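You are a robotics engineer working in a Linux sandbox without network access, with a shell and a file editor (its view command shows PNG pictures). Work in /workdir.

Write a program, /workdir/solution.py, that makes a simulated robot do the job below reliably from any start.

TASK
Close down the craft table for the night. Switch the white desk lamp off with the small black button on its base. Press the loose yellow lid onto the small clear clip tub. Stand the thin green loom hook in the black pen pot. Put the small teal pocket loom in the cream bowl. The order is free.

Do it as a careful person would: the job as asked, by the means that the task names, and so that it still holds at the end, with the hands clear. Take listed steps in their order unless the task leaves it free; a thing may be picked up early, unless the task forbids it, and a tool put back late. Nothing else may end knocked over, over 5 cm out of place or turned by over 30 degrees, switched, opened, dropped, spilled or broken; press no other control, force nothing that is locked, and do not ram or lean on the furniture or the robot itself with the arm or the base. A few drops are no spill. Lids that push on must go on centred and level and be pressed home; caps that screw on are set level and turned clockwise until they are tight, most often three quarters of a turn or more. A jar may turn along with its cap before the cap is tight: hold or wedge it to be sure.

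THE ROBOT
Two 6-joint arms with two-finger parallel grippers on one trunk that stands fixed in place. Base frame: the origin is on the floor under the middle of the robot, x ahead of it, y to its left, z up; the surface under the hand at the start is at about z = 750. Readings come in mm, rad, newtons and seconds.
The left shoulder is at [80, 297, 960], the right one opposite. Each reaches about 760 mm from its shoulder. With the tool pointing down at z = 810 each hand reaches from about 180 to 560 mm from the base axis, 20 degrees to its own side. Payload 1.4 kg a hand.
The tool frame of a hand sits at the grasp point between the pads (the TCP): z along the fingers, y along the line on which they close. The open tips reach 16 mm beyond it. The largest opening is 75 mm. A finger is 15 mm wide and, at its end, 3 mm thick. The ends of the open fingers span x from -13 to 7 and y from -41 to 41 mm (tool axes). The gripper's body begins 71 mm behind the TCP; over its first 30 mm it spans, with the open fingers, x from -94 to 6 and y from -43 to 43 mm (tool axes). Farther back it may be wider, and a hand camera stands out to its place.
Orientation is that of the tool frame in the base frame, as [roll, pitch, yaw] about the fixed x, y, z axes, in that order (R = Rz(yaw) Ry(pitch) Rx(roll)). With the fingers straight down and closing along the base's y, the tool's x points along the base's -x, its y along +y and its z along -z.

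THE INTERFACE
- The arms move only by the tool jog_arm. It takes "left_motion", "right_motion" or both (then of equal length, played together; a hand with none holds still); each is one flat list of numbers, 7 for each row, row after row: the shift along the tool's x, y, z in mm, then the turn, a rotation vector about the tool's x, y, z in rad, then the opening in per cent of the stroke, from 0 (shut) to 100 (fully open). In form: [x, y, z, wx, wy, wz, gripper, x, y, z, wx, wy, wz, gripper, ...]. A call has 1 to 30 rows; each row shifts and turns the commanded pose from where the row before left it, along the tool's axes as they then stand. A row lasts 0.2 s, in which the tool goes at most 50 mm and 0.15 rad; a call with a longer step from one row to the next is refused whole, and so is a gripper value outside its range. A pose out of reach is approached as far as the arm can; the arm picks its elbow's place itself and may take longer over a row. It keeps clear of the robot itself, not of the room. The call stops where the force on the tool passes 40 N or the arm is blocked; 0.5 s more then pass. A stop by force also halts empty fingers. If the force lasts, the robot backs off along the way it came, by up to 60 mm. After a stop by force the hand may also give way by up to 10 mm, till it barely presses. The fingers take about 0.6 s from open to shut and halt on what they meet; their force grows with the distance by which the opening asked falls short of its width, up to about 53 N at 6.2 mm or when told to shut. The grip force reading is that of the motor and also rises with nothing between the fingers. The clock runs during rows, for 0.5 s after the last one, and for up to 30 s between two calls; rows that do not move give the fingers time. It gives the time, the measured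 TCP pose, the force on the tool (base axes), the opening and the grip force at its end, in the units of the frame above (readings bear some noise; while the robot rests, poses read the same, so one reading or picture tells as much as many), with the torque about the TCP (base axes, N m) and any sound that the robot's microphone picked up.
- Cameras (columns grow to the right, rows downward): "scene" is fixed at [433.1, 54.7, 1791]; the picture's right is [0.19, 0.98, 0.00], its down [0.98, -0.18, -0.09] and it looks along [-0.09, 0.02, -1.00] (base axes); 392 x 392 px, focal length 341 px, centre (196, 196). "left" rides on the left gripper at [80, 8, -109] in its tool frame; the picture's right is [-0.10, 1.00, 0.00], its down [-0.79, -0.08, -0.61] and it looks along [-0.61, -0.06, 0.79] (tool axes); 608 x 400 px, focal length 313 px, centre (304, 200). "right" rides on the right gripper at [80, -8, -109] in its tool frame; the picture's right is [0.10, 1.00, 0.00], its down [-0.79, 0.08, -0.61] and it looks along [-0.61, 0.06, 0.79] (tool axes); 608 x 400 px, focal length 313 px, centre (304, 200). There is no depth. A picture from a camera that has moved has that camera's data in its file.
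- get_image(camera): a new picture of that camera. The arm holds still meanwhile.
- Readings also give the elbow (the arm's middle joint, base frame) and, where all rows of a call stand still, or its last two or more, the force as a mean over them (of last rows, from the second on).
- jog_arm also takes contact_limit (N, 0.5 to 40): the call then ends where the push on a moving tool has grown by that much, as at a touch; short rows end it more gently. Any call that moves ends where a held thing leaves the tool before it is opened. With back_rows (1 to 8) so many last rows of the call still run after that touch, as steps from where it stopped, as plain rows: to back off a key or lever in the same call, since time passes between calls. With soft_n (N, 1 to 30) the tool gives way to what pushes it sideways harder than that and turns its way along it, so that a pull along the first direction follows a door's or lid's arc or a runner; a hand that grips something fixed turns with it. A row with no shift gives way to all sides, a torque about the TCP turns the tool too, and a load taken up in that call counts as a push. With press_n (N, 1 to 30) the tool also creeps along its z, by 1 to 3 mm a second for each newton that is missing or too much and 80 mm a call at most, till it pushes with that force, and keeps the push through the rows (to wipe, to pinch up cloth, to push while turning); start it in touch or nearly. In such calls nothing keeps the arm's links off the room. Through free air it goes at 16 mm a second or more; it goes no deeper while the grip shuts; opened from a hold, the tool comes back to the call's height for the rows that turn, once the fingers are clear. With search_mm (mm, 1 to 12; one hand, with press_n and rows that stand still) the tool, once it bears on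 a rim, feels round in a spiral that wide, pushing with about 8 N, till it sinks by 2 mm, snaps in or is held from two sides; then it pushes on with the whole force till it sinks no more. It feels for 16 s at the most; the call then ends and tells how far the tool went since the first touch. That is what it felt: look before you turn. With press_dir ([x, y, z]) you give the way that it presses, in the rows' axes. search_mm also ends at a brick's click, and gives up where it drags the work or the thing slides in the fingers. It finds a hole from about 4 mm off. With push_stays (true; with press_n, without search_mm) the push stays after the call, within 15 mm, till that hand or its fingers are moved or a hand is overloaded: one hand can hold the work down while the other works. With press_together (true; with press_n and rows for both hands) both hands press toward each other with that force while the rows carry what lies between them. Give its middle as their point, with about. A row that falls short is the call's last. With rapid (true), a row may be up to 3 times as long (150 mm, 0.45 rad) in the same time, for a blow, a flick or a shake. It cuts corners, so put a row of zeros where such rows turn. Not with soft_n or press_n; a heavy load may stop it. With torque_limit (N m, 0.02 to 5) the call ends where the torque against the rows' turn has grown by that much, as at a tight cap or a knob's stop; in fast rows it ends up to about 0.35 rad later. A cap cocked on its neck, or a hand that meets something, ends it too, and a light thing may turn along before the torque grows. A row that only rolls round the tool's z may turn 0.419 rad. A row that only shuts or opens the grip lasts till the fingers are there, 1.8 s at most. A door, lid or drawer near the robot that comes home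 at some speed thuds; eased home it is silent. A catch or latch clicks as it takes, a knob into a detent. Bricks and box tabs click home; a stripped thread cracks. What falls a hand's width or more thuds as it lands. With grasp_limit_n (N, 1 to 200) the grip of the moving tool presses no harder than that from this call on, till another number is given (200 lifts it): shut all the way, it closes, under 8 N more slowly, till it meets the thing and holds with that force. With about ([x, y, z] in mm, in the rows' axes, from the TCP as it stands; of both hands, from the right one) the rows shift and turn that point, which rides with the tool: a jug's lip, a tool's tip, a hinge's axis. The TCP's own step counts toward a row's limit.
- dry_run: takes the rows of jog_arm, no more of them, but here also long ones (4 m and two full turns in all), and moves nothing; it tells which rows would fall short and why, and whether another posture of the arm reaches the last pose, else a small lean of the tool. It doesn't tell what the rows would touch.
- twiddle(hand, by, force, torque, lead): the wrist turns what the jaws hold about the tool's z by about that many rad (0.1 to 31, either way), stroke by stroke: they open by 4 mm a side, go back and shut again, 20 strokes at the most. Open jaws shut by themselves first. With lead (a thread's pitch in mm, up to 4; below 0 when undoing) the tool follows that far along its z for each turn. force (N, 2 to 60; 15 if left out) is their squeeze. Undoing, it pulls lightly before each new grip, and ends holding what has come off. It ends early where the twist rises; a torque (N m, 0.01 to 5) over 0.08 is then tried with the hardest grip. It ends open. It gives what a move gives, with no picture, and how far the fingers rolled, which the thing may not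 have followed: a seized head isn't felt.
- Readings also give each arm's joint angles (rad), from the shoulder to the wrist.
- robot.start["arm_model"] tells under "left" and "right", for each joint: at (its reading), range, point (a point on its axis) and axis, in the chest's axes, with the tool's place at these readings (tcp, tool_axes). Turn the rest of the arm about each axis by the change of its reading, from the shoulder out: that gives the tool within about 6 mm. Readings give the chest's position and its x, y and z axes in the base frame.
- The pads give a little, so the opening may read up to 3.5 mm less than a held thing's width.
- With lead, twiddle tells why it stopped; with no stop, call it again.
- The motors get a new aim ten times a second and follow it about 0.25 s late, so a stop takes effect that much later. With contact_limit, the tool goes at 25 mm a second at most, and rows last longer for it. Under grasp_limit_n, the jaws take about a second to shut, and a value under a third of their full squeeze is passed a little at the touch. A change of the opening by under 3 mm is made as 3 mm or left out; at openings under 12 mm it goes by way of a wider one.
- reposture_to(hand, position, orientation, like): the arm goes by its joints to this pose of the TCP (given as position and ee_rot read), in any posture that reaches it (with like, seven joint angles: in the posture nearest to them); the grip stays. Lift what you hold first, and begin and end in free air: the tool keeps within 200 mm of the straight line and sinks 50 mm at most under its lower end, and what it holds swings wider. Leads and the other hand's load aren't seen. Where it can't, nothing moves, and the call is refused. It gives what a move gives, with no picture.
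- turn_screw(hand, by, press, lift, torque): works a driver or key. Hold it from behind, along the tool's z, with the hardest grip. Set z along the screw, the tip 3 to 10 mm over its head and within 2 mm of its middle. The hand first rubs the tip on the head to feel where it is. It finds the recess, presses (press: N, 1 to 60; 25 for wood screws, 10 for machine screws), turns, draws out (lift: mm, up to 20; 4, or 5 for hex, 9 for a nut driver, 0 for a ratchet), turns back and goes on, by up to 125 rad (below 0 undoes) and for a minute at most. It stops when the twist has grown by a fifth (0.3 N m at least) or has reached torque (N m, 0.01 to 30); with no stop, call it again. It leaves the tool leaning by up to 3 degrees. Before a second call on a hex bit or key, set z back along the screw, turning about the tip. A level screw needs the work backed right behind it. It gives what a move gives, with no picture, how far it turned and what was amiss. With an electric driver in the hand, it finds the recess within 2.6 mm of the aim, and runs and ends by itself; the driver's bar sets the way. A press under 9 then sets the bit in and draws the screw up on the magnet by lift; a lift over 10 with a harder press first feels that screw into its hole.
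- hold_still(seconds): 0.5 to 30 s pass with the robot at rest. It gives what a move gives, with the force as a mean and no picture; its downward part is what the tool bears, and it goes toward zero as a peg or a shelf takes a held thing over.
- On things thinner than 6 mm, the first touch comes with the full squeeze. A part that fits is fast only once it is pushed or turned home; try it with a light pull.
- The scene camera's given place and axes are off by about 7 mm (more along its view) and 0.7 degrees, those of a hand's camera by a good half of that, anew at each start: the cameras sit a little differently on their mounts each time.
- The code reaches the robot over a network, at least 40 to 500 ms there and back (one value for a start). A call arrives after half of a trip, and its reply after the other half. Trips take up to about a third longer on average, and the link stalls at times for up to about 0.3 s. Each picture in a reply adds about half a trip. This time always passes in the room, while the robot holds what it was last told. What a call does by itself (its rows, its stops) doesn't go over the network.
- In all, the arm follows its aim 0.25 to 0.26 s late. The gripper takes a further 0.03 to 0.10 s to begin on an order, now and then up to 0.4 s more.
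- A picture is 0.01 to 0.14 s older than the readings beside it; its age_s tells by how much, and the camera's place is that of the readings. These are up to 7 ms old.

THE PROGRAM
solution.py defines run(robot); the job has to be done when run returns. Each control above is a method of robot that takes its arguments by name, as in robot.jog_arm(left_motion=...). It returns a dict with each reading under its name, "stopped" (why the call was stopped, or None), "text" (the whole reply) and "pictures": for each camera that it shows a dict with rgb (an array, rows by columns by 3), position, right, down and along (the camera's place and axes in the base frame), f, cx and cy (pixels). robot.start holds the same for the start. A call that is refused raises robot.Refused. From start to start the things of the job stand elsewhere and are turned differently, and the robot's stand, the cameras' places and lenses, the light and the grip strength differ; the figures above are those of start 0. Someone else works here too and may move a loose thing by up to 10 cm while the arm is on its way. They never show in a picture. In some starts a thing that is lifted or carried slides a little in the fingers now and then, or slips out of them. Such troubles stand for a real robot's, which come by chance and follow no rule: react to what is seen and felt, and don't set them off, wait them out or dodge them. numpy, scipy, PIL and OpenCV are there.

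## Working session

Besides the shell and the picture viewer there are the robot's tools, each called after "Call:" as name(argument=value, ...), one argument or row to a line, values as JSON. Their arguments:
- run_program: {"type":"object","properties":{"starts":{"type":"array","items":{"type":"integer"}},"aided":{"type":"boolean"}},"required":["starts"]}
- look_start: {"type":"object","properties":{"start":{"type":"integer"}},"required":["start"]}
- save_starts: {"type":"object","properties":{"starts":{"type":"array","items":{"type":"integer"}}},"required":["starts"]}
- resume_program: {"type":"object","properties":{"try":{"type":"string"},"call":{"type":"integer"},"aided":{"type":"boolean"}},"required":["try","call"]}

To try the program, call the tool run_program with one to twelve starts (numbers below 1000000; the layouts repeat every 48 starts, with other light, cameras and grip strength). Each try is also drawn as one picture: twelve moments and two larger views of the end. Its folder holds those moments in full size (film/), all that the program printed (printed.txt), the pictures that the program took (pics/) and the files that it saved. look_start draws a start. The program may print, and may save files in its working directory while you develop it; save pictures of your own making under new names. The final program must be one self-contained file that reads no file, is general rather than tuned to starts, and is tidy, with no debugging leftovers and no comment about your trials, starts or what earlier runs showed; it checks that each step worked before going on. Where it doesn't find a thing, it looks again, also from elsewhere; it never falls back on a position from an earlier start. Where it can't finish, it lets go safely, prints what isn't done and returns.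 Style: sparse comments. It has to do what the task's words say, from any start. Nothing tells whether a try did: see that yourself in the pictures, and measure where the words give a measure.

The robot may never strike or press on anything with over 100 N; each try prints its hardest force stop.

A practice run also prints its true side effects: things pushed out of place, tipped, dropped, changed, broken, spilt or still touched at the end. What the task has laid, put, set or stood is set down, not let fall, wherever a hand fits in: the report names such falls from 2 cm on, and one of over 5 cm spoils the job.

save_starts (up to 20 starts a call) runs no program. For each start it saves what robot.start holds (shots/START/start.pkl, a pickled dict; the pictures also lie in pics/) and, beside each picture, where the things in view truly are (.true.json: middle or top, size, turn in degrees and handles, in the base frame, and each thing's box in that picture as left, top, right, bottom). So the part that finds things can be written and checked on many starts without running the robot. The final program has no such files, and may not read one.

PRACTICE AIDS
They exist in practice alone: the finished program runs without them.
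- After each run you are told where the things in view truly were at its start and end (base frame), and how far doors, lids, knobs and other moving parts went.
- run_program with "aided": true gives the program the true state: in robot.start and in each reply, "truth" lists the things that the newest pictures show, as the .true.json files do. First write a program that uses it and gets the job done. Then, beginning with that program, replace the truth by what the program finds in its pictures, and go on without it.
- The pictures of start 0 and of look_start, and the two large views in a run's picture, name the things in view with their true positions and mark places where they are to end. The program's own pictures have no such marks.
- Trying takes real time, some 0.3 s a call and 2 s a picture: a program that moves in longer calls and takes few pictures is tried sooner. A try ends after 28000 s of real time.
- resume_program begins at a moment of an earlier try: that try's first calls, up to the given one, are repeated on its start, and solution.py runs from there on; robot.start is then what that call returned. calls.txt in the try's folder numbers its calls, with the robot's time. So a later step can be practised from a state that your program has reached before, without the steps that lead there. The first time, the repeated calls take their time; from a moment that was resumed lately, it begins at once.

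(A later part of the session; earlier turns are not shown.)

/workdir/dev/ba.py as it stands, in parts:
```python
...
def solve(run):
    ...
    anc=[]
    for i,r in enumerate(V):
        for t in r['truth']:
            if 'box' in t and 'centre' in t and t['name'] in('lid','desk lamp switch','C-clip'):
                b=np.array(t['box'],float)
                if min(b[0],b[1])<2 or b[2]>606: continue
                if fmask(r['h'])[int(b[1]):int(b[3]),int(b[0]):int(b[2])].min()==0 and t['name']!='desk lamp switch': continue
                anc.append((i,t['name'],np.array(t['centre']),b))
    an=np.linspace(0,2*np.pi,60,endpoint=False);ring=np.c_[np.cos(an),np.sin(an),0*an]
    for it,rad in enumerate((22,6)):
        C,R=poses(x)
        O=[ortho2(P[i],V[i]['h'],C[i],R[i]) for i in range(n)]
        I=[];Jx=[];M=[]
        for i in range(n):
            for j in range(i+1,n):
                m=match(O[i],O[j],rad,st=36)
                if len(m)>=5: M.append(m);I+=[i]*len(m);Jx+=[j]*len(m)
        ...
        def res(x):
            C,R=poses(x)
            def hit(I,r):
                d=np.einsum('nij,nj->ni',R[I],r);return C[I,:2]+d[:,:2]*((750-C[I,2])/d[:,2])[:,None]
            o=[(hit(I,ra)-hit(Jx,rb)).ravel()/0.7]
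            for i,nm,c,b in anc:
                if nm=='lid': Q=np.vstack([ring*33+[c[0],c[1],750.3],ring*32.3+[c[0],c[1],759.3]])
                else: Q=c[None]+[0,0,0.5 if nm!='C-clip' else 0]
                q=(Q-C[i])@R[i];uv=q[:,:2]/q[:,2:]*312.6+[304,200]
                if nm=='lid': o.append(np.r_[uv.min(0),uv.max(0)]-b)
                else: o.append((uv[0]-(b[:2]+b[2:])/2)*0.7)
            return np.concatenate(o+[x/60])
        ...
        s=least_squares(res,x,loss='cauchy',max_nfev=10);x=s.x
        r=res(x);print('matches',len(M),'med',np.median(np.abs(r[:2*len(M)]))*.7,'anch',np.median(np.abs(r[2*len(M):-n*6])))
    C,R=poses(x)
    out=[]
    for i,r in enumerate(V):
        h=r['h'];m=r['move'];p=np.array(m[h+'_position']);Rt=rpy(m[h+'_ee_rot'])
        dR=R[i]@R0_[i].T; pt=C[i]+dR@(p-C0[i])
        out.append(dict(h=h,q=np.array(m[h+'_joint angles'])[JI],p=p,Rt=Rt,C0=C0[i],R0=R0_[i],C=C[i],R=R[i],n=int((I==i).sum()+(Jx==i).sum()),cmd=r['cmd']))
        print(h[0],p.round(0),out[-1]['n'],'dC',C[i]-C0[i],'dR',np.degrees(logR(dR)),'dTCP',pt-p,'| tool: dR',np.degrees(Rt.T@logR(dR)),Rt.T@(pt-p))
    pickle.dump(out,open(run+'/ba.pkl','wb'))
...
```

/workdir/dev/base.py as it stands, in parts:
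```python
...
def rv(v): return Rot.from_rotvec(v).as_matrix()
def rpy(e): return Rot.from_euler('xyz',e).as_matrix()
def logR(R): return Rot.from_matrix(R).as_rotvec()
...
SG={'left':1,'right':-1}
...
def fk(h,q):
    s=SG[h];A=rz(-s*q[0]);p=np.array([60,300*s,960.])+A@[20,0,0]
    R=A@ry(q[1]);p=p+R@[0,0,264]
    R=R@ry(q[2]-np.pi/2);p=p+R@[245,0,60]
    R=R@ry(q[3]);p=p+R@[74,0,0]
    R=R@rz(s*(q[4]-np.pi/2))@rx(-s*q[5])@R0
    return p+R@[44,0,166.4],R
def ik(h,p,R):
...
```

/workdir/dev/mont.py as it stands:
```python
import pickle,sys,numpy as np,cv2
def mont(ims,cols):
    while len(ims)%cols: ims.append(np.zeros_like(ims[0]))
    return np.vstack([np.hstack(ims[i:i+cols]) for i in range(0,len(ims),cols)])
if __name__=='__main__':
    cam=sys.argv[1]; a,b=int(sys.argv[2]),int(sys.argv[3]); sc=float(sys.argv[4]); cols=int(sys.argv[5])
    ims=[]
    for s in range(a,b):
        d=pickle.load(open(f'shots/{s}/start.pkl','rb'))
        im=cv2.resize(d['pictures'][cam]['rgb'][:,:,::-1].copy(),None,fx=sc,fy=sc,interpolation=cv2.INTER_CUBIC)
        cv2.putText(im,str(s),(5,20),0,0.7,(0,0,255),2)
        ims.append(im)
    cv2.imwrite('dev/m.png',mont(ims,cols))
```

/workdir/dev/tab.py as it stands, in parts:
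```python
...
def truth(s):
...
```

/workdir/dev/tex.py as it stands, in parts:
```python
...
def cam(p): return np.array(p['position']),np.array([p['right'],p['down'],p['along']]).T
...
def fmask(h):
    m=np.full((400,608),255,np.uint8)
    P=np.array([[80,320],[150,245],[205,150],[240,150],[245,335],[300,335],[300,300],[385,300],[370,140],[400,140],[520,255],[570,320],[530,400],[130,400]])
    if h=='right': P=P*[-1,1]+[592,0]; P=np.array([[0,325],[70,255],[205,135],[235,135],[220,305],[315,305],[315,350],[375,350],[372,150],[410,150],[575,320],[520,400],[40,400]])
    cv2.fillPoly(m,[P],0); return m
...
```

```bash
cd /workdir; python3 - <<'E'
s=open('dev/ba.py').read()
a=s.index("    anc=[]"); b=s.index("    an=np.linspace")
s=s[:a]+'''    anc=[]
    T={}
    for r in L[::-1]:
        for t in r['truth']:
            if 'centre' in t: T[t['name']]=t
    for i,r in enumerate(V):
        rgb=P[i]['rgb'].astype(np.float32);fm=fmask(r['h'])
        def pr(c): q=(np.array(c)-C0[i])@R0_[i]; return q[:2]/q[2]*312.6+[303.5,199.5],q[2]
        for nm in('lid','desk lamp switch','pocket loom'):
            uv,d=pr(T[nm]['centre'])
            if nm=='lid': m=(rgb[...,0]+rgb[...,1])/2-rgb[...,2]>0.3*rgb[...,0]+15
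            elif nm=='pocket loom': m=(rgb[...,1]-rgb[...,0]>0.25*rgb[...,1]+5)
            else: m=rgb.mean(2)<0.55*cv2.medianBlur(P[i]['rgb'],31).mean(2)
            k,lab,st,cen=cv2.connectedComponentsWithStats(m.astype(np.uint8))
            rad={'lid':33,'pocket loom':25,'desk lamp switch':6}[nm]*312.6/d
            for j in range(1,k):
                x_,y_,w,hh,ar=st[j]
                if np.linalg.norm(cen[j]-uv)<35 and 0.4<ar/(np.pi*rad*rad)<1.8 and min(x_,y_)>2 and x_+w<606 and fm[y_:y_+hh,x_:x_+w].min()>0:
                    b=np.array([x_,y_,x_+w,y_+hh],float)
                    if nm!='lid':
                        hull=cv2.convexHull(np.argwhere(lab==j)[:,::-1].astype(np.int32));mm=cv2.moments(hull);cc=np.array([mm['m10'],mm['m01']])/mm['m00'] if nm=='pocket loom' else cen[j]
                        b=np.r_[cc,cc]+.5
                    c=np.array(T[nm]['centre']); c[2]={'pocket loom':757,'desk lamp switch':772,'lid':0}[nm]
                    anc.append((i,nm,c,b))
'''+s[b:]
s=s.replace("o=[(hit(I,ra)-hit(Jx,rb)).ravel()/0.7]","o=[((hit(I,ra)-hit(Jx,rb))*(500/(C[I,2]+C[Jx,2]-1500))[:,None]).ravel()/0.7]")
s=s.replace("print(h[0]","if len(sys.argv)>2: print(h[0]")
open('dev/ba.py','w').write(s)
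E
python3 dev/ba.py runs/004_start0 v | cut -c1-150;  python3 dev/ba.py runs/004_start12;  python3 dev/ba.py runs/004_start23
```

```text
matches 4169 med 0.20942312580927605 anch 2.8960522180492037
matches 6579 med 0.14631373361848876 anch 0.362919755067324
l [399. 248. 972.] 529 dC [-2.3 -0.1  5.7] dR [ 0.8  0.9 -0.9] dTCP [-4.1  0.1  4.4] | tool: dR [-0.8  0.9  0.9] [ 4.   0.1 -4.4]
l [478. 248. 952.] 656 dC [-3.2 -0.3  4.5] dR [ 0.8  1.2 -0.8] dTCP [-5.3 -0.2  2.4] | tool: dR [-0.7  1.2  0.9] [ 4.8 -0.2 -3.3]
l [479. 180. 952.] 578 dC [-1.9  3.2  4.5] dR [ 1.4  0.9 -0.5] dTCP [-3.8  4.7  2.1] | tool: dR [-0.9  1.3  0.7] [ 4.7  3.2 -3. ]
l [470. 152. 923.] 780 dC [-1.1  0.1  3.9] dR [ 1.1  0.9 -0.6] dTCP [-2.7  1.5  3. ] | tool: dR [-1.4  0.5  0.6] [ 2.   2.3 -3. ]
l [452. 250. 905.] 549 dC [ 0.  -0.1  5.7] dR [ 0.7  0.7 -0.9] dTCP [-1.6  0.4  4.9] | tool: dR [-0.8  0.7  0.7] [ 2.3  0.4 -4.6]
l [449. 250. 847.] 387 dC [-1.9  1.8  4.8] dR [ 0.7  1.  -0.6] dTCP [-4.   2.4  3.3] | tool: dR [-0.7  1.   0.6] [ 4.   2.4 -3.2]
l [448. 252. 846.] 260 dC [1.1 5.1 5.3] dR [ 1.   0.9 -0.6] dTCP [-1.3  6.5  3.5] | tool: dR [0.1 1.4 0.6] [ 5.9  3.2 -3.4]
l [449. 249. 846.] 278 dC [-1.8 -5.2  3.2] dR [ 0.5  1.1 -0.9] dTCP [-2.8 -5.   2.9] | tool: dR [-1.2  0.1  0.9] [ 5.7 -0.  -2.9]
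l [522. 252. 823.] 276 dC [-0.8  2.   5.1] dR [ 0.7  1.1 -0.6] dTCP [-3.   2.6  3.4] | tool: dR [-0.7  1.1  0.6] [ 3.   2.6 -3.5]
l [539. 200. 855.] 409 dC [-4.1  3.2  1.6] dR [ 1.3  1.3 -0.3] dTCP [-5.8  4.2 -1.5] | tool: dR [-0.8  1.5  0.7] [ 6.5  3.2 -1.2]
l [598. 182. 863.] 224 dC [-4.1  4.1  0.3] dR [ 1.4  1.3 -0.3] dTCP [-5.3  4.7 -3.2] | tool: dR [-0.8  1.5  0.9] [ 6.7  3.7 -0.8]
l [619. 152. 856.] 103 dC [-4.4  5.2 -2.4] dR [ 1.5  1.2 -0. ] dTCP [-4.9  5.8 -6.3] | tool: dR [-0.8  1.6  0.9] [8.9 4.4 0.2]
l [460. 198. 832.] 328 dC [-0.7  2.5  5.3] dR [ 1.   0.9 -0.7] dTCP [-2.8  3.6  3.6] | tool: dR [-0.7  1.2  0.7] [ 3.8  2.4 -3.6]
l [338. 249. 850.] 263 dC [-3.   0.6  5.2] dR [ 0.8  0.9 -0.9] dTCP [-4.9  1.   3.9] | tool: dR [-0.8  0.9  0.9] [ 4.9  0.9 -3.8]
l [340. 250. 850.] 422 dC [-6.1  2.3  0.9] dR [ 1.1  1.1 -0.4] dTCP [-7.3  2.7 -1.5] | tool: dR [-0.8  1.1  0.9] [ 7.1  2.7 -2.2]
l [338. 250. 853.] 160 dC [-0.1  0.2  6.1] dR [ 0.6  0.4 -1. ] dTCP [-1.2  0.8  5.7] | tool: dR [-0.9  0.4  0.8] [ 3.   0.8 -5. ]
l [331. 251. 968.] 329 dC [-2.7  1.2  4.9] dR [ 0.7  0.8 -0.7] dTCP [-4.3  1.7  3.7] | tool: dR [-0.7  0.8  0.6] [ 4.3  1.7 -3.7]
l [399. 101. 982.] 454 dC [-0.7  4.2  4.1] dR [ 1.8  0.6 -0.5] dTCP [-2.2  6.5  1.4] | tool: dR [-1.   1.5  0.7] [ 5.1  4.1 -2.4]
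l [440.  33. 953.] 414 dC [0.4 4.8 2.9] dR [ 2.   0.6 -0.5] dTCP [-1.   7.2 -0.3] | tool: dR [-1.2  1.6  0.8] [ 4.9  5.3 -1. ]
l [403. 249. 968.] 574 dC [-2.3  0.6  5. ] dR [ 0.8  0.9 -0.8] dTCP [-4.2  1.   3.7] | tool: dR [-0.8  0.9  0.8] [ 4.2  1.  -3.7]
l [300. 349. 969.] 352 dC [-3.8 -1.7  5.5] dR [ 0.2  0.9 -0.8] dTCP [-5.6 -2.4  4.2] | tool: dR [-0.4  0.9  0.8] [ 5.9 -1.4 -4.2]
r [ 399. -202.  973.] 307 dC [  2.1   3.3 -10. ] dR [-0.4 -3.6  0.6] dTCP [ 8.6  3.4 -5.1] | tool: dR [ 1.  -3.5 -0.6] [-9.   1.8  5.1]
r [400. -48. 973.] 442 dC [ 0.7  9.1 -8.5] dR [ 0.7 -3.4  0.4] dTCP [ 6.1 10.9 -3.5] | tool: dR [ 1.3 -3.2 -0.5] [-10.9   5.4   4.5]
r [452.   2. 958.] 643 dC [ 1.6 10.1 -5.9] dR [ 0.7 -3.1  0.2] dTCP [ 5.8 11.3 -0.4] | tool: dR [ 1.2 -3.  -0.5] [-10.7   5.9   3.4]
r [479.  61. 922.] 533 dC [ 1.6 11.7 -3.5] dR [ 0.7 -3.  -0. ] dTCP [ 4.9 12.4  2.3] | tool: dR [ 1.3 -2.8 -0.5] [-11.6   6.4   2.9]
r [451.   3. 870.] 485 dC [ 1.  11.3 -8. ] dR [ 0.7 -3.2  0.6] dTCP [ 5.4 13.2 -2.8] | tool: dR [ 1.2 -3.  -0.8] [-11.3   7.6   4.9]
r [449.   0. 864.] 469 dC [ 1.4  6.2 -9.3] dR [ 0.2 -3.4  0.6] dTCP [ 6.9  7.4 -3.5] | tool: dR [-0.5 -3.3 -0.8] [-5.8  7.5  5. ]
r [449.  -1. 863.] 438 dC [-2.5 13.8 -5.5] dR [ 0.8 -2.9  0.3] dTCP [ 1.9 15.3 -2.7] | tool: dR [ 2.5 -1.6 -0.4] [-14.8   2.5   4.4]
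r [420. -81. 844.] 182 dC [  1.    9.2 -10.1] dR [ 0.3 -3.4  0.8] dTCP [ 6.7 10.7 -5.8] | tool: dR [ 1.5 -3.1 -0.8] [-11.3   5.9   5.7]
r [500. -49. 852.] 521 dC [ 2.4 10.6 -5.8] dR [ 0.2 -3.3  0.4] dTCP [ 6.6 11.5 -0.5] | tool: dR [ 1.3 -2.9 -0.8] [-10.9   6.7   3.4]
r [600.  48. 875.] 125 dC [ 3.4 10.3  2.4] dR [ 0.4 -2.9 -0.4] dTCP [4.8 9.6 8.6] | tool: dR [ 1.1 -2.7 -0.5] [-12.4   5.9   0.3]
r [ 499. -201.  895.] 359 dC [ 4.5  4.6 -7.2] dR [-0.7 -3.2  0.4] dTCP [ 9.5  4.2 -2. ] | tool: dR [ 1.1 -3.1 -0.6] [-9.6  2.6  3.7]
r [ 404. -202.  968.] 329 dC [ 2.7  3.  -9.7] dR [-0.5 -3.5  0.5] dTCP [ 9.1  2.8 -4.9] | tool: dR [ 1.1 -3.4 -0.5] [-9.5  1.2  4.9]
matches 5042 med 0.16857383412787336 anch 1.2655504287540338
matches 5237 med 0.14571628217452132 anch 1.1462023109182837
matches 4020 med 0.12614644614223441 anch 2.038432178251097
matches 7027 med 0.08465249135202732 anch 0.4644001820920991
```

```bash
cd /workdir; cat > dev/fit.py <<'E'
import sys; sys.path.insert(0,'/workdir/dev')
from base import *
from scipy.optimize import least_squares
np.set_printoptions(precision=2,suppress=True,linewidth=170)
def levers(q):
    a2=q[1];a3=q[1]+q[2]-np.pi/2;a4=a3+q[3]
    u=264*np.sin(a2);f=245*np.cos(a3)+60*np.sin(a3);w=np.cos(a4)*(74+60*np.sin(q[4]))
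    t4=1.0*w;t3=t4+1.0*f+1.0*f*0.6;t2=t3+u*(2.0+0.7)
    return np.array([t2,t3,t4])*9.81e-3
for run in sys.argv[1:]:
  D=pickle.load(open(run+'/ba.pkl','rb'))
  for h in SG:
    V=[d for d in D if d['h']==h and d['n']>100]
    for d in V: d['qq']=ik(h,d['p'],d['Rt']); d['qc']=ik(h,*d['cmd'])
    for name in ('off','off+base','off+flex','off+flex+base','off+flex+base+back'):
        def res(x):
            o=[]
            for d in V:
                q=d['qq']+np.radians(x[:6])
                if 'flex' in name: q[1:4]+=np.radians(x[12:15]*levers(d['qq']))
                if 'back' in name: q+=np.radians(x[21:27])*np.tanh((d['qc']-d['qq'])/0.004)
                p,R=fk(h,q)
                if 'base' in name: B=rv(np.radians(x[18:21]));b=np.array([60,300*SG[h],920]);p=B@(p-b)+b+x[15:18];R=B@R
                c=d['Rt'].T@(d['C0']-d['p'])+x[6:9];Rc=rv(np.radians(x[9:12]))@d['Rt'].T@d['R0']
                o+=[p+R@c-d['C'],np.degrees(logR(R@Rc@d['R'].T))*5]
            return np.concatenate(o+[x*np.r_[[.1]*6,[.05]*3,[.5]*3,[.2]*3,[.05]*3,[.2]*3,[.2]*6]])
        s=least_squares(res,np.zeros(27));r=s.fun[:-27].reshape(-1,6);x=s.x
        print(run[-7:],h[0],name,'rms pos',r[:,:3].std(0),'deg',r[:,3:].std(0)/5,'\n    off',x[:6],'cam',x[6:12],'flex',x[12:15],'base',x[15:21],x[21:] if 'back' in name else '')
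E
python3 dev/fit.py runs/004_start0 runs/004_start23
```

```text
_start0 l off rms pos [1.31 1.4  0.9 ] deg [0.21 0.25 0.12] 
    off [-0.11  0.67 -0.59  0.62  0.69 -0.41] cam [ 3.42 -0.41 -5.26 -0.06  0.43  0.45] flex [0. 0. 0.] base [0. 0. 0. 0. 0. 0.] 
_start0 l off+base rms pos [0.43 0.64 0.61] deg [0.08 0.24 0.13] 
    off [-0.14  0.66  0.64  0.62  0.47 -0.72] cam [ 5.06  0.8  -5.42  0.05  0.12  0.17] flex [-0.  0. -0.] base [ 6.58 -2.89 -1.71  0.14 -0.94  0.04] 
_start0 l off+flex rms pos [1.4  1.4  0.94] deg [0.19 0.13 0.12] 
    off [-0.1   0.42 -1.39  0.82  0.62 -0.41] cam [ 3.15 -0.31 -3.98 -0.14  0.4   0.44] flex [0.02 0.17 0.39] base [0. 0. 0. 0. 0. 0.] 
_start0 l off+flex+base rms pos [0.31 0.64 0.39] deg [0.08 0.09 0.13] 
    off [-0.12  0.09  1.15  0.69  0.47 -0.66] cam [ 5.36  0.85 -3.42 -0.03  0.03  0.19] flex [ 0.06 -0.11  0.74] base [ 7.7  -2.95 -0.65  0.04 -1.04  0.03] 
_start0 l off+flex+base+back rms pos [0.31 0.4  0.3 ] deg [0.06 0.08 0.08] 
    off [-0.07  0.14  1.04  0.66  0.4  -0.67] cam [ 4.93  0.75 -3.57 -0.05  0.08  0.14] flex [ 0.07 -0.08  0.68] base [ 7.38 -2.46 -0.77  0.08 -1.17  0.02] [-0.17 -0.05 -0.    0.01 -0.09 -0.05]
_start0 r off rms pos [0.72 1.68 0.95] deg [0.24 0.11 0.14] 
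    off [ 1.16 -1.41  2.47 -3.31  1.75  0.94] cam [-3.89 -1.32  4.66 -0.17 -0.68 -0.5 ] flex [0. 0. 0.] base [0. 0. 0. 0. 0. 0.] 
_start0 r off+base rms pos [0.35 0.67 0.3 ] deg [0.1  0.16 0.13] 
    off [ 0.32  0.31 -0.69 -2.06  1.53 -0.25] cam [-6.66 -0.57  5.39 -0.22 -0.37 -0.01] flex [ 0. -0.  0.] base [-10.59   1.53  -1.34  -0.    -0.19   0.08] 
_start0 r off+flex rms pos [0.75 1.57 0.55] deg [0.15 0.13 0.14] 
    off [ 1.16 -2.91  5.66 -3.63  1.7   0.91] cam [-4.16 -1.3   4.76 -0.12 -0.65 -0.47] flex [ 0.15 -0.74  1.03] base [0. 0. 0. 0. 0. 0.] 
_start0 r off+flex+base rms pos [0.37 0.54 0.3 ] deg [0.06 0.04 0.13] 
    off [ 0.33 -0.61  0.81 -2.28  1.68 -0.27] cam [-6.55 -0.33  6.44 -0.18 -0.41 -0.03] flex [ 0.1  -0.32  0.69] base [-10.34   1.84  -0.34   0.2   -0.15   0.08] 
_start0 r off+flex+base+back rms pos [0.31 0.35 0.29] deg [0.06 0.03 0.1 ] 
    off [ 0.41 -1.07  0.93 -2.29  1.67 -0.21] cam [-6.56 -0.26  5.5  -0.17 -0.43  0.02] flex [ 0.1  -0.24  0.6 ] base [-8.59  1.74 -2.3   0.19 -0.19  0.1 ] [-0.14 -0.03 -0.02 -0.   -0.02 -0.05]
start23 l off rms pos [3.19 3.88 3.32] deg [0.43 0.34 0.2 ] 
    off [-0.12  2.76 -4.01  5.58  0.44 -0.03] cam [ 0.74  1.26 -3.9   0.74  0.65 -1.37] flex [0. 0. 0.] base [0. 0. 0. 0. 0. 0.] 
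start23 l off+base rms pos [0.95 0.96 1.16] deg [0.07 0.28 0.13] 
    off [ 1.31  0.84 -0.32  5.1   0.83  2.94] cam [ 6.21 -0.68 -1.77  0.56  0.09 -0.08] flex [ 0.  0. -0.] base [20.74 13.67 -1.5  -0.74 -0.56 -0.33] 
start23 l off+flex rms pos [3.33 3.82 2.91] deg [0.45 0.33 0.21] 
    off [-0.11  3.85 -5.73  5.86  0.4   0.07] cam [ 1.12  1.62 -2.91  0.71  0.53 -1.28] flex [-0.12  0.35  0.25] base [0. 0. 0. 0. 0. 0.] 
start23 l off+flex+base rms pos [0.81 1.02 0.98] deg [0.06 0.13 0.13] 
    off [1.33 0.39 1.18 5.29 0.83 2.94] cam [ 6.94 -0.7  -0.19  0.5  -0.03 -0.12] flex [ 0.07 -0.42  1.07] base [22.12 13.49 -1.28 -0.85 -0.72 -0.33] 
start23 l off+flex+base+back rms pos [0.86 0.85 0.85] deg [0.05 0.14 0.08] 
    off [1.35 0.25 0.89 5.24 0.73 2.86] cam [ 6.42 -0.86 -0.46  0.48  0.06 -0.2 ] flex [ 0.09 -0.35  0.96] base [21.48 13.83 -1.44 -0.74 -0.74 -0.34] [-0.17 -0.09  0.02 -0.   -0.07 -0.03]
start23 r off rms pos [2.38 3.01 1.92] deg [0.52 0.14 0.14] 
    off [ 0.47 -1.4   1.55  0.61  1.89 -0.34] cam [ 1.94  2.29  2.64 -0.14  0.12 -0.56] flex [0. 0. 0.] base [0. 0. 0. 0. 0. 0.] 
start23 r off+base rms pos [0.42 1.1  0.87] deg [0.07 0.19 0.12] 
    off [-1.27  2.61 -1.82  0.98  1.47 -2.7 ] cam [ 1.2  -1.14  6.18 -0.37  0.07 -0.1 ] flex [0. 0. 0.] base [-18.96  14.38  11.11   0.25  -1.07  -0.32] 
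start23 r off+flex rms pos [1.96 2.77 0.96] deg [0.42 0.3  0.13] 
    off [ 0.43 -6.47  5.8  -0.7   1.82 -0.61] cam [-0.66  3.06  0.67 -0.05  0.47 -0.34] flex [ 0.45 -0.57 -0.13] base [0. 0. 0. 0. 0. 0.] 
start23 r off+flex+base rms pos [0.31 0.97 0.69] deg [0.04 0.06 0.14] 
    off [-1.22  0.61  0.49  0.66  1.67 -2.69] cam [ 0.78 -0.66  6.36 -0.31  0.09 -0.11] flex [ 0.18 -0.42  0.62] base [-17.97  14.52  10.61   0.54  -1.04  -0.31] 
start23 r off+flex+base+back rms pos [0.3  0.79 0.55] deg [0.06 0.06 0.09] 
    off [-1.2   1.13 -1.46  0.79  1.55 -2.67] cam [-0.18 -0.76  7.03 -0.34  0.11 -0.08] flex [0.15 0.02 0.38] base [-18.7   13.89  10.68   0.51  -1.28  -0.3 ] [-0.18 -0.05  0.02  0.03 -0.13 -0.01]
```

```bash
cd /workdir
python3 - <<'E'
import sys; sys.path.insert(0,'dev')
from base import *
import cv2
np.set_printoptions(precision=1,suppress=True,linewidth=170)
for run in ('004_start0','004_start23','004_start12'):
  L=pickle.load(open(f'runs/{run}/log.pkl','rb'))
  for h in SG:
    V=[r for r in L if r.get('h')==h]
    Q=np.array([ik(h,np.array(r['move'][h+'_position']),rpy(r['move'][h+'_ee_rot'])) for r in V]);C=np.array([ik(h,*r['cmd']) for r in V])
    e=(Q-C)[1:]*1000;d=np.diff(C,axis=0)
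    if run.endswith('t0') and h=='left':
        for a,b in zip(e,d): print(a,np.sign(b)*(abs(b)>0.02))
    print(run,h,[ '%.1f/%.1f'%(np.median(e[d[:,i]>0.03,i]),np.median(e[d[:,i]<-0.03,i])) for i in range(6)])
def back(p,u,v,z):
    r=p['along']+p['right']*(u-p['cx'])/p['f']+p['down']*(v-p['cy'])/p['f']; return p['position']+r*(z-p['position'][2])/r[2]
for s,pts in {4:dict(bowl=(167,874,780)),17:dict(bowl=(728,643,780),pot=(749,695,820),lid=(621,734,755)),31:dict(bowl=(1692,620,780),lid=(1575,745,755)),33:dict(bowl=(702,1202,780),lid=(633,1264,755)),35:dict(bowl=(1599,1238,780),lid=(1738,1221,755)),7:dict(lid=(1640,611,755)),18:dict(lid=(1055,689,755))}.items():
    d=pickle.load(open(f'shots/{s}/start.pkl','rb'))
    for n,(u,v,z) in pts.items():
        c=back(d['pictures']['scene'],u%470/1.2,v%470/1.2,z); print(s,n,c,'%.0f %.0f'%(np.hypot(*(c[:2]-[60,300])),np.hypot(*(c[:2]-[60,-300]))))
E
```

```text
[ 2.1 -3.8 -0.5  9.2 -6.2  5.7] [-0.  1. -1. -1.  0. -0.]
[ 1.9 -9.9  7.8 -3.6  4.7  8.3] [ 1.  1. -1.  1. -1. -1.]
[ -0.7 -10.6   5.8  -2.9   6.4  -6.2] [ 0.  1. -1.  1.  0.  1.]
[-0.9 -9.2 -8.3  1.8 -0.5  3.9] [-1.  1.  1.  1. -0. -1.]
[-2.2 11.8 -6.5  6.4 -2.9 -0.6] [ 0. -1.  1. -1.  0.  0.]
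[-3.7 12.2 -0.1  2.6  0.7  5.4] [ 1. -1.  1. -1.  0. -1.]
[  3.4  21.7 -16.9  15.    0.5  -5.3] [-1. -1.  1. -1.  0.  1.]
[-4.2 -1.6 -9.7  4.3  1.2  8.4] [ 1.  1. -1.  1.  0. -1.]
[ -0.5  19.3 -16.8  16.7  -2.9   9.8] [ 1. -1.  1. -1.  0. -1.]
[-3.4 -8.3  1.3 13.8 -4.4  2.3] [ 0.  1. -1. -1.  0.  0.]
[-2.7  6.5 -1.2  5.1  4.5  8.3] [ 1. -0.  1. -1. -1. -1.]
[  1.1 -11.7  12.5 -11.2  -6.6   2.6] [-0.  1. -1.  1.  0. -1.]
[ 3.3  1.6 -0.8  7.9 -2.9 -7.3] [-1. -1.  1. -1.  0.  1.]
[ -5.    7.6 -12.8  16.6  -8.   -2.7] [ 1. -1.  1. -1.  1.  1.]
[  3.2 -18.6  14.2  -5.2   5.    2.8] [-1.  1. -1.  1. -1. -1.]
[-5.2 12.1 -3.1  0.6 -3.1 -4.7] [ 1. -1.  1.  1.  1.  1.]
[ -1.7 -10.5   9.   -2.9   0.4   6.6] [ 1.  1. -1. -0. -0. -1.]
[ -6.  -20.   21.1  -9.3  -6.4 -10.4] [ 1.  1. -1. -1.  0.  1.]
[ 1.2 12.1 -8.8 -2.5 -1.7 -3.4] [-1. -1.  1.  1. -0.  1.]
[ 6.8  4.5 -1.2  3.6  5.7  6.9] [-1. -1.  1. -1.  0. -1.]
004_start0 left ['-3.2/3.2', '-10.5/12.1', '-6.5/7.8', '-2.7/8.5', '-5.5/4.8', '-5.7/6.7']
004_start0 right ['-0.9/1.2', '8.6/14.3', '-8.4/-26.5', '-3.9/11.5', '-6.4/0.1', '-6.4/5.2']
004_start23 left ['-2.7/2.3', '-12.1/6.5', '-1.3/6.6', '-4.2/2.2', '-7.3/2.4', '-6.5/2.0']
004_start23 right ['-3.4/1.6', '-13.4/17.2', '1.9/6.5', '-8.0/2.9', '-4.4/3.8', '-7.9/6.4']
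004_start12 left ['-4.9/2.2', '-11.2/9.6', '-2.8/1.0', '-4.9/5.2', '-9.3/3.3', '-5.2/2.4']
004_start12 right ['-3.7/1.9', '-4.5/20.0', '-10.0/-1.3', '-3.0/10.2', '-5.9/-0.0', '-5.3/4.4']
4 bowl [734.1 -26.5 780. ] 749 727
17 bowl [ 682.1 -113.5  780. ] 747 649
17 pot [501.4 -78.1 820. ] 581 494
17 lid [592.9 309.4 755. ] 533 810
31 bowl [ 613.3 -128.2  780. ] 700 579
31 lid [595.1 322.7 755. ] 536 821
33 bowl [ 434.3 -122.3  780. ] 564 414
33 lid [672.8 -97.  755. ] 730 646
35 bowl [276.9 -65.3 780. ] 425 320
35 lid [658.1 -28.6 755. ] 682 657
7 lid [ 670.6 -157.1  755. ] 763 627
18 lid [ 545.7 -284.8  755. ] 760 486
```

```bash
cd /workdir; python3 - <<'E'
import sys; sys.path.insert(0,'dev')
from mont import mont
import pickle,cv2,numpy as np
ims=[]
for run in ('004_start0','004_start23'):
  L=pickle.load(open(f'runs/{run}/log.pkl','rb'))
  for h in ('left','right'):
    S=np.array([r['pictures'][h]['rgb'] for r in L if r.get('h')==h][:8]).astype(np.float32)
    m=np.median(S,0)
    for u in (222,388):
        c=m[135:215,u-30:u+30,::-1]; ims.append(cv2.resize(np.clip(c*1.6,0,255).astype(np.uint8),None,fx=6,fy=6,interpolation=cv2.INTER_NEAREST))
cv2.imwrite('dev/m.png',mont(ims,4))
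E
```

```text
(no output)
```

View /workdir/dev/m.png

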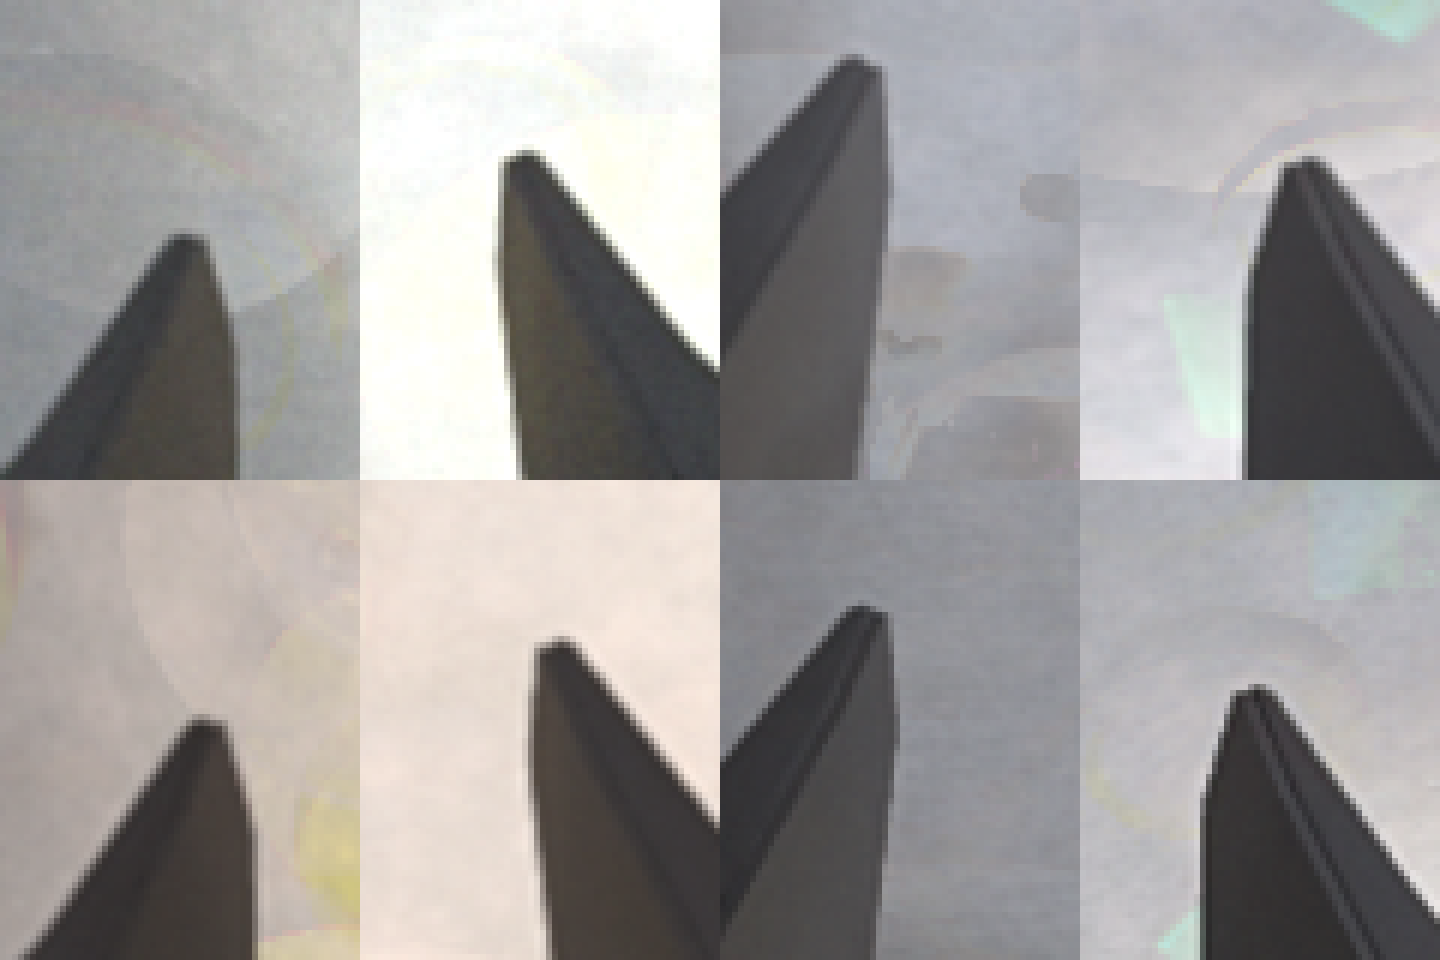

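```bash
cd /workdir; cat > dev/tips.py <<'E'
import sys; sys.path.insert(0,'/workdir/dev')
from tex import *
from tab import truth
np.set_printoptions(precision=2,suppress=True,linewidth=170)
def find_tip(gray,u,v):
    x0,y0=int(u)-24,int(v)-26
    w=cv2.resize(gray[y0:y0+64,x0:x0+48].astype(np.float32),None,fx=4,fy=4,interpolation=cv2.INTER_CUBIC)
    dark,lit=np.percentile(w[-40:],15),np.median(w[:80])
    for _ in range(2):
        n,lab,st,_c=cv2.connectedComponentsWithStats((w<(dark+lit)/2).astype(np.uint8))
        k=np.bincount(lab[-1],minlength=n)[1:].argmax()+1
        ys,xs=np.nonzero(lab==k);top=ys.min()
        if top<16: return None
        x=int(xs[ys<top+8].mean())
        dark,lit=w[top+16:top+28,max(x-6,0):x+6].mean(),np.median(w[top-16:top-8,max(x-12,0):x+12])
    cap=ys<top+10
    if lit<1.35*dark or not 16<np.ptp(xs[cap])<48: return None
    x=xs[cap].mean();t=np.mean([ys[xs==int(x)+d].min() for d in range(-3,4)])
    return np.array([x0+(x+.5)/4,y0+t/4])
if __name__=='__main__':
  for h in SG:
    out=[]
    for s in range(36):
        d=pickle.load(open(f'shots/{s}/start.pkl','rb'));p=d['pictures'][h];C,R=cam(p);Rt=rpy(d[h+'_ee_rot']);c=Rt.T@(C-d[h+'_position']);Rc=Rt.T@R
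        g=cv2.cvtColor(p['rgb'],cv2.COLOR_RGB2GRAY);r=[]
        for y in(-39,39):
            q=(np.array([4,y,16])-c)@Rc;uv=q[:2]/q[2]*p['f']+[304,200];t=find_tip(g,*uv)
            if t is not None: r.append(Rc@np.r_[(t-[304,200])/p['f'],1])
        if len(r)==2:
            k=np.linalg.lstsq(np.c_[-r[0],r[1]],[0,78,0],rcond=None)[0];a,b=c+k[0]*r[0],c+k[1]*r[1]
            out.append(np.r_[(a+b)/2,b-a,c,logR(Rc)])
    out=np.array(out);print(h,len(out),'mean',out.mean(0),'\n sd',out.std(0),np.median(out,0)[:3]);print(Rc.round(4),logR(Rc).round(4))
E
python3 dev/tips.py
python3 - <<'E'
import sys; sys.path.insert(0,'/workdir/dev')
from tex import *
from tab import truth
from mont import mont
# lamp frame = table frame with origin at the switch
ims=[]
for s in (1,3,6,9,13,19,28,32):
    d=pickle.load(open(f'shots/{s}/start.pkl','rb'));p=d['pictures']['scene'];C,R=cam(p);sw=np.array(truth(s)['desk lamp switch']['centre'])
    q=(sw+[0,110,200]-C)@R;u,v=(q[:2]/q[2]*p['f']+196).astype(int)
    im=cv2.copyMakeBorder(p['rgb'],200,200,200,200,0)[v+200-90:v+200+90,u+200-90:u+200+90,::-1];im=cv2.resize(im,None,fx=2.5,fy=2.5,interpolation=cv2.INTER_CUBIC)
    def pr(P): q=(sw*[1,1,0]+P-C)@R; return tuple(((q[:2]/q[2]*p['f']+196-[u-90,v-90])*2.5).astype(int))
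    cv2.putText(im,f'{s} {u-90} {v-90}',(5,20),0,0.6,(0,0,255),2);ims.append(im)
cv2.imwrite('dev/m.png',mont(ims,4))
E
```

```text
/workdir/dev/tips.py:15: RuntimeWarning: Mean of empty slice.
  dark,lit=w[top+16:top+28,max(x-6,0):x+6].mean(),np.median(w[top-16:top-8,max(x-12,0):x+12])
numpy/_core/_methods.py:144: RuntimeWarning: invalid value encountered in divide
  ret = ret.dtype.type(ret / rcount)
Traceback (most recent call last):
  File "/workdir/dev/tips.py", line 27, in <module>
    q=(np.array([4,y,16])-c)@Rc;uv=q[:2]/q[2]*p['f']+[304,200];t=find_tip(g,*uv)
                                                                 ~~~~~~~~^^^^^^^
  File "/workdir/dev/tips.py", line 11, in find_tip
    k=np.bincount(lab[-1],minlength=n)[1:].argmax()+1
      ~~~~~~~~~~~~~~~~~~~~~~~~~~~~~~~~~~~~~~~~~~~^^
ValueError: attempt to get argmax of an empty sequence
```

View /workdir/dev/m.png

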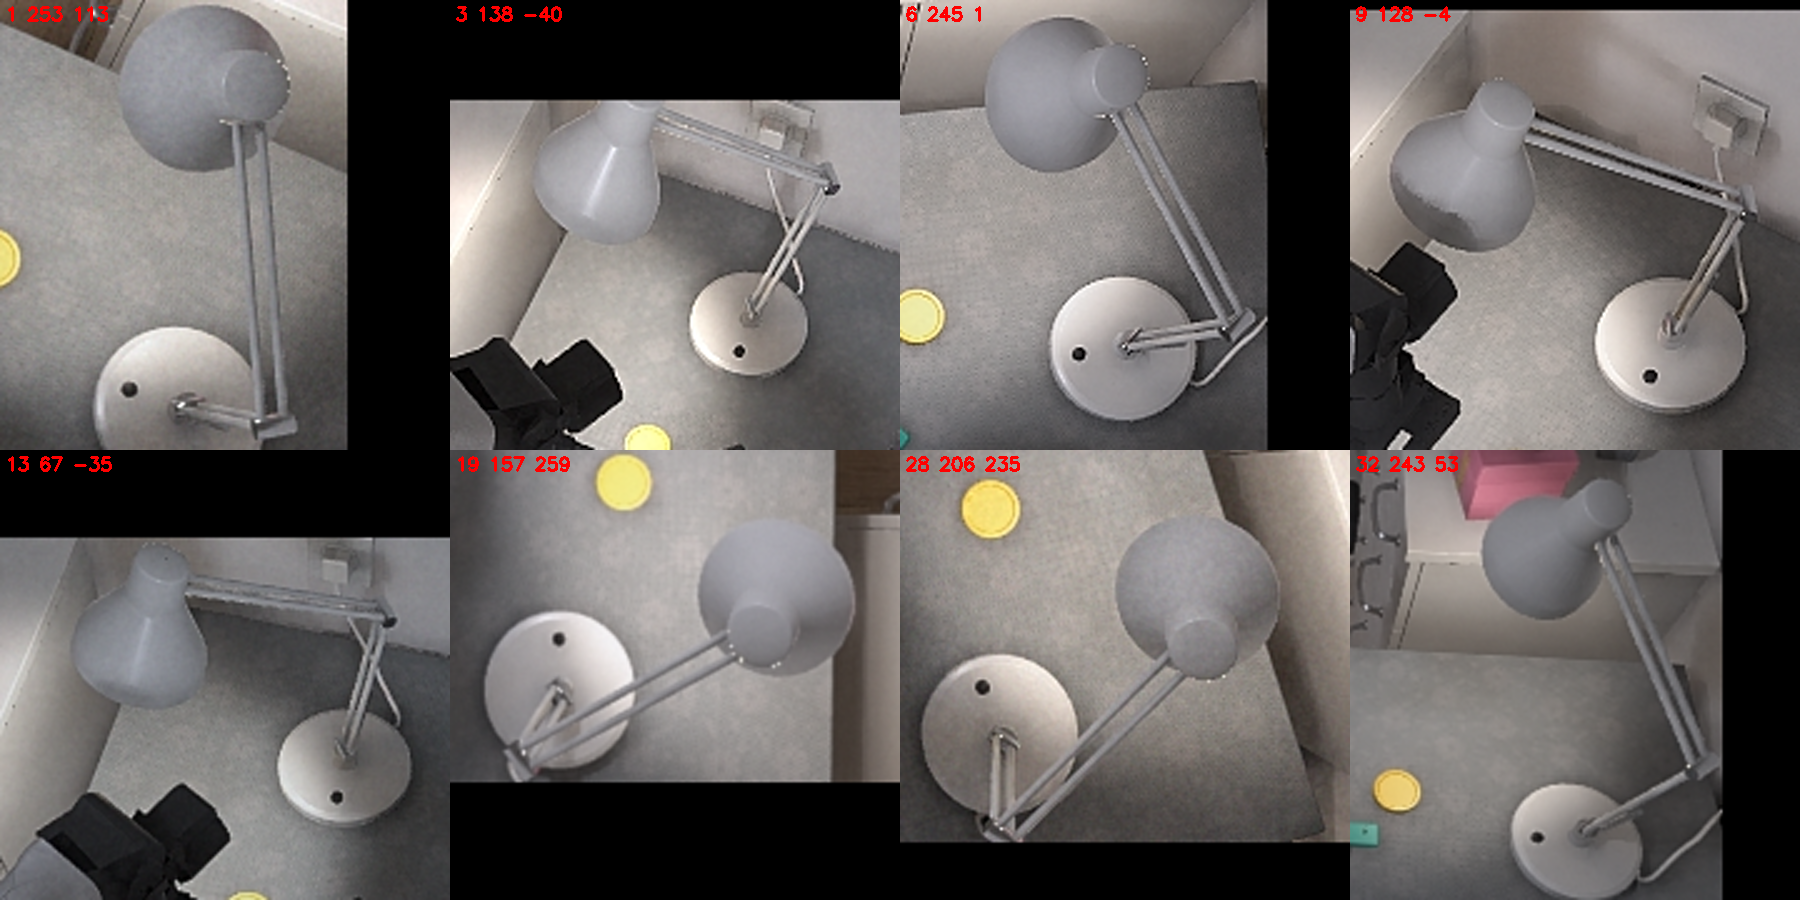

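```bash
cd /workdir; sed -i 's/        k=np.bincount(lab\[-1\]/        if n<2: return None\n        k=np.bincount(lab[-1]/' dev/tips.py; python3 dev/tips.py 2>/dev/null
python3 - <<'E'
import sys; sys.path.insert(0,'/workdir/dev')
from tex import *
from tab import truth
np.set_printoptions(precision=1,suppress=True)
org={1:(253,113,0,0),3:(138,-40,450,0),6:(245,1,900,0),9:(128,-4,1350,0),13:(67,-35,0,450),19:(157,259,450,450),28:(206,235,900,450),32:(243,53,1350,450)}
pts={'button':{1:(129,389),3:(739,351),6:(1079,353),9:(1650,376),13:(336,797),19:(559,638),28:(982,687),32:(1537,837)},
'base':{3:(749,322),6:(1123,348),9:(1671,342),13:(345,765),19:(560,689),28:(1000,733),32:(1577,840)},
'cap':{1:(256,86),6:(1118,73),9:(1506,103),13:(162,565),19:(760,635),28:(1203,648),32:(1608,503)},
'mouth':{1:(202,88),3:(597,188),6:(1062,94),9:(1462,183),13:(140,648),19:(777,597),28:(1197,594),32:(1544,556)},
'elbow':{1:(272,425),3:(830,180),6:(1237,325),9:(1744,208),13:(386,614),19:(518,758),28:(1000,830),32:(1702,767)}}
def ray(s,x,y):
    d=pickle.load(open(f'shots/{s}/start.pkl','rb'));p=d['pictures']['scene'];C,R=cam(p);sw=np.array(truth(s)['desk lamp switch']['centre'])*[1,1,0]
    u0,v0,ox,oy=org[s]; uv=np.array([(x-ox)/2.5+u0,(y-oy)/2.5+v0]); r=R@np.r_[(uv-196)/p['f'],1]
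    return C-sw,r/np.linalg.norm(r),p['f']
def hit(s,x,y,z): C,r,f=ray(s,x,y); return C+r*(z-C[2])/r[2]
for n,d in pts.items():
    A=np.zeros((3,3));b=np.zeros(3)
    for s,(x,y) in d.items():
        C,r,f=ray(s,x,y); C=C-hit(s,*pts['button'][s],774)*[1,1,0]; M=np.eye(3)-np.outer(r,r);A+=M;b+=M@C
    P=np.linalg.solve(A,b);print(n,P)
    if n=='mouth':
        for s,w in((1,166),(19,157),(28,164)): C,r,f=ray(s,*d[s]); print(' dia',w/2.5/f*np.linalg.norm(P-C))
    if n=='base':
        print([(hit(s,*d[s],768)-hit(s,*pts['button'][s],774))[:2] for s in d])
        for s,w in((6,145),(19,151),(28,156)): C,r,f=ray(s,*d[s]); print(' dia',w/2.5/f*(C[2]-765))
E
```

```text
left 33 mean [   5.73   -0.24   12.77   -0.01   78.     -0.01   80.07    7.92 -110.6    -0.5    -0.55    1.6 ] 
 sd [3.72 2.72 4.21 0.26 0.   0.16 0.59 0.75 0.23 0.   0.   0.  ] [ 5.05  0.11 11.76]
[[-0.1  -0.79 -0.61]
 [ 1.   -0.08 -0.06]
 [-0.   -0.61  0.79]] [-0.5  -0.55  1.6 ]
right 24 mean [   8.35    0.01   13.5    -0.05   78.     -0.03   80.36   -7.68 -109.4    -0.53   -0.48    1.42] 
 sd [2.98 2.46 3.29 0.33 0.   0.19 1.07 0.92 0.15 0.   0.   0.  ] [ 8.1   0.43 13.25]
[[ 0.1  -0.79 -0.61]
 [ 1.    0.08  0.06]
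 [-0.   -0.61  0.79]] [-0.53 -0.48  1.42]
button [  0.   0. 774.]
base [ 55.8   3.9 762.9]
[array([53.6,  3.8]), array([53.4,  2.4]), array([52.5,  2.8]), array([52.1,  1.3]), array([56. ,  5.1]), array([53.1,  4.7]), array([54.6,  1.5])]
 dia 166.8526228143214
 dia 179.5022702702703
 dia 172.66356589147284
cap [ -54.   153.5 1188.9]
mouth [ -77.2  184.4 1084.7]
 dia 140.02394399372974
 dia 146.3048193438984
 dia 145.06955054065992
elbow [  82.4  -31.4 1020.1]
```

```bash
cd /workdir
python3 - <<'E'
import sys; sys.path.insert(0,'dev')
from base import *
np.set_printoptions(precision=2,suppress=True,linewidth=170)
for run in ('004_start0','004_start23','004_start12'):
  L=pickle.load(open(f'runs/{run}/log.pkl','rb'))
  for h in SG:
    E=[];T=[]
    for r in L:
        if r.get('h')!=h: continue
        m=r['move'];q=ik(h,np.array(m[h+'_position']),rpy(m[h+'_ee_rot']));c=ik(h,*r['cmd'])
        p,R=fk(h,q);J=np.array([np.r_[(fk(h,q+d)[0]-p)/1e3,logR(fk(h,q+d)[1]@R.T)]/1e-5 for d in np.eye(6)*1e-5])
        T.append(J@np.r_[m[h+'_mean force'],m[h+'_ft_torque']]);E.append(q-c)
    E=np.array(E);T=np.array(T)
    print(run,h,np.array([np.polyfit(E[:,i],T[:,i],1)[0] for i in range(6)]),np.array([np.corrcoef(E[:,i],T[:,i])[0,1] for i in range(6)]),T.std(0))
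E
```

```text
004_start0 left [ 38.84 -40.78 124.04 -85.85  -0.92   3.8 ] [ 0.68 -0.76  0.7  -0.5  -0.04  0.26] [0.19 0.64 1.76 1.38 0.09 0.09]
004_start0 right [ 23.88 -11.49 -14.73  46.29   3.76   1.5 ] [ 0.46 -0.26 -0.3   0.6   0.16  0.12] [0.15 0.56 1.37 1.24 0.07 0.07]
004_start23 left [ 34.42 -34.89 121.16  -9.1  -13.11   2.41] [ 0.67 -0.6   0.53 -0.16 -0.44  0.16] [0.18 0.71 1.8  1.45 0.09 0.08]
004_start23 right [ 15.32 -53.67  72.43  61.63   3.27  -3.06] [ 0.25 -0.81  0.33  0.27  0.15 -0.18] [0.16 0.92 1.89 1.72 0.06 0.11]
004_start12 left [ 31.94 -24.25  45.88   2.22  -3.05   0.73] [ 0.71 -0.47  0.27  0.01 -0.14  0.05] [0.23 0.65 1.66 1.34 0.09 0.08]
004_start12 right [ 20.96 -36.77  28.67  60.31   3.16   0.35] [ 0.46 -0.77  0.24  0.39  0.23  0.03] [0.16 0.71 1.59 1.52 0.06 0.06]
```

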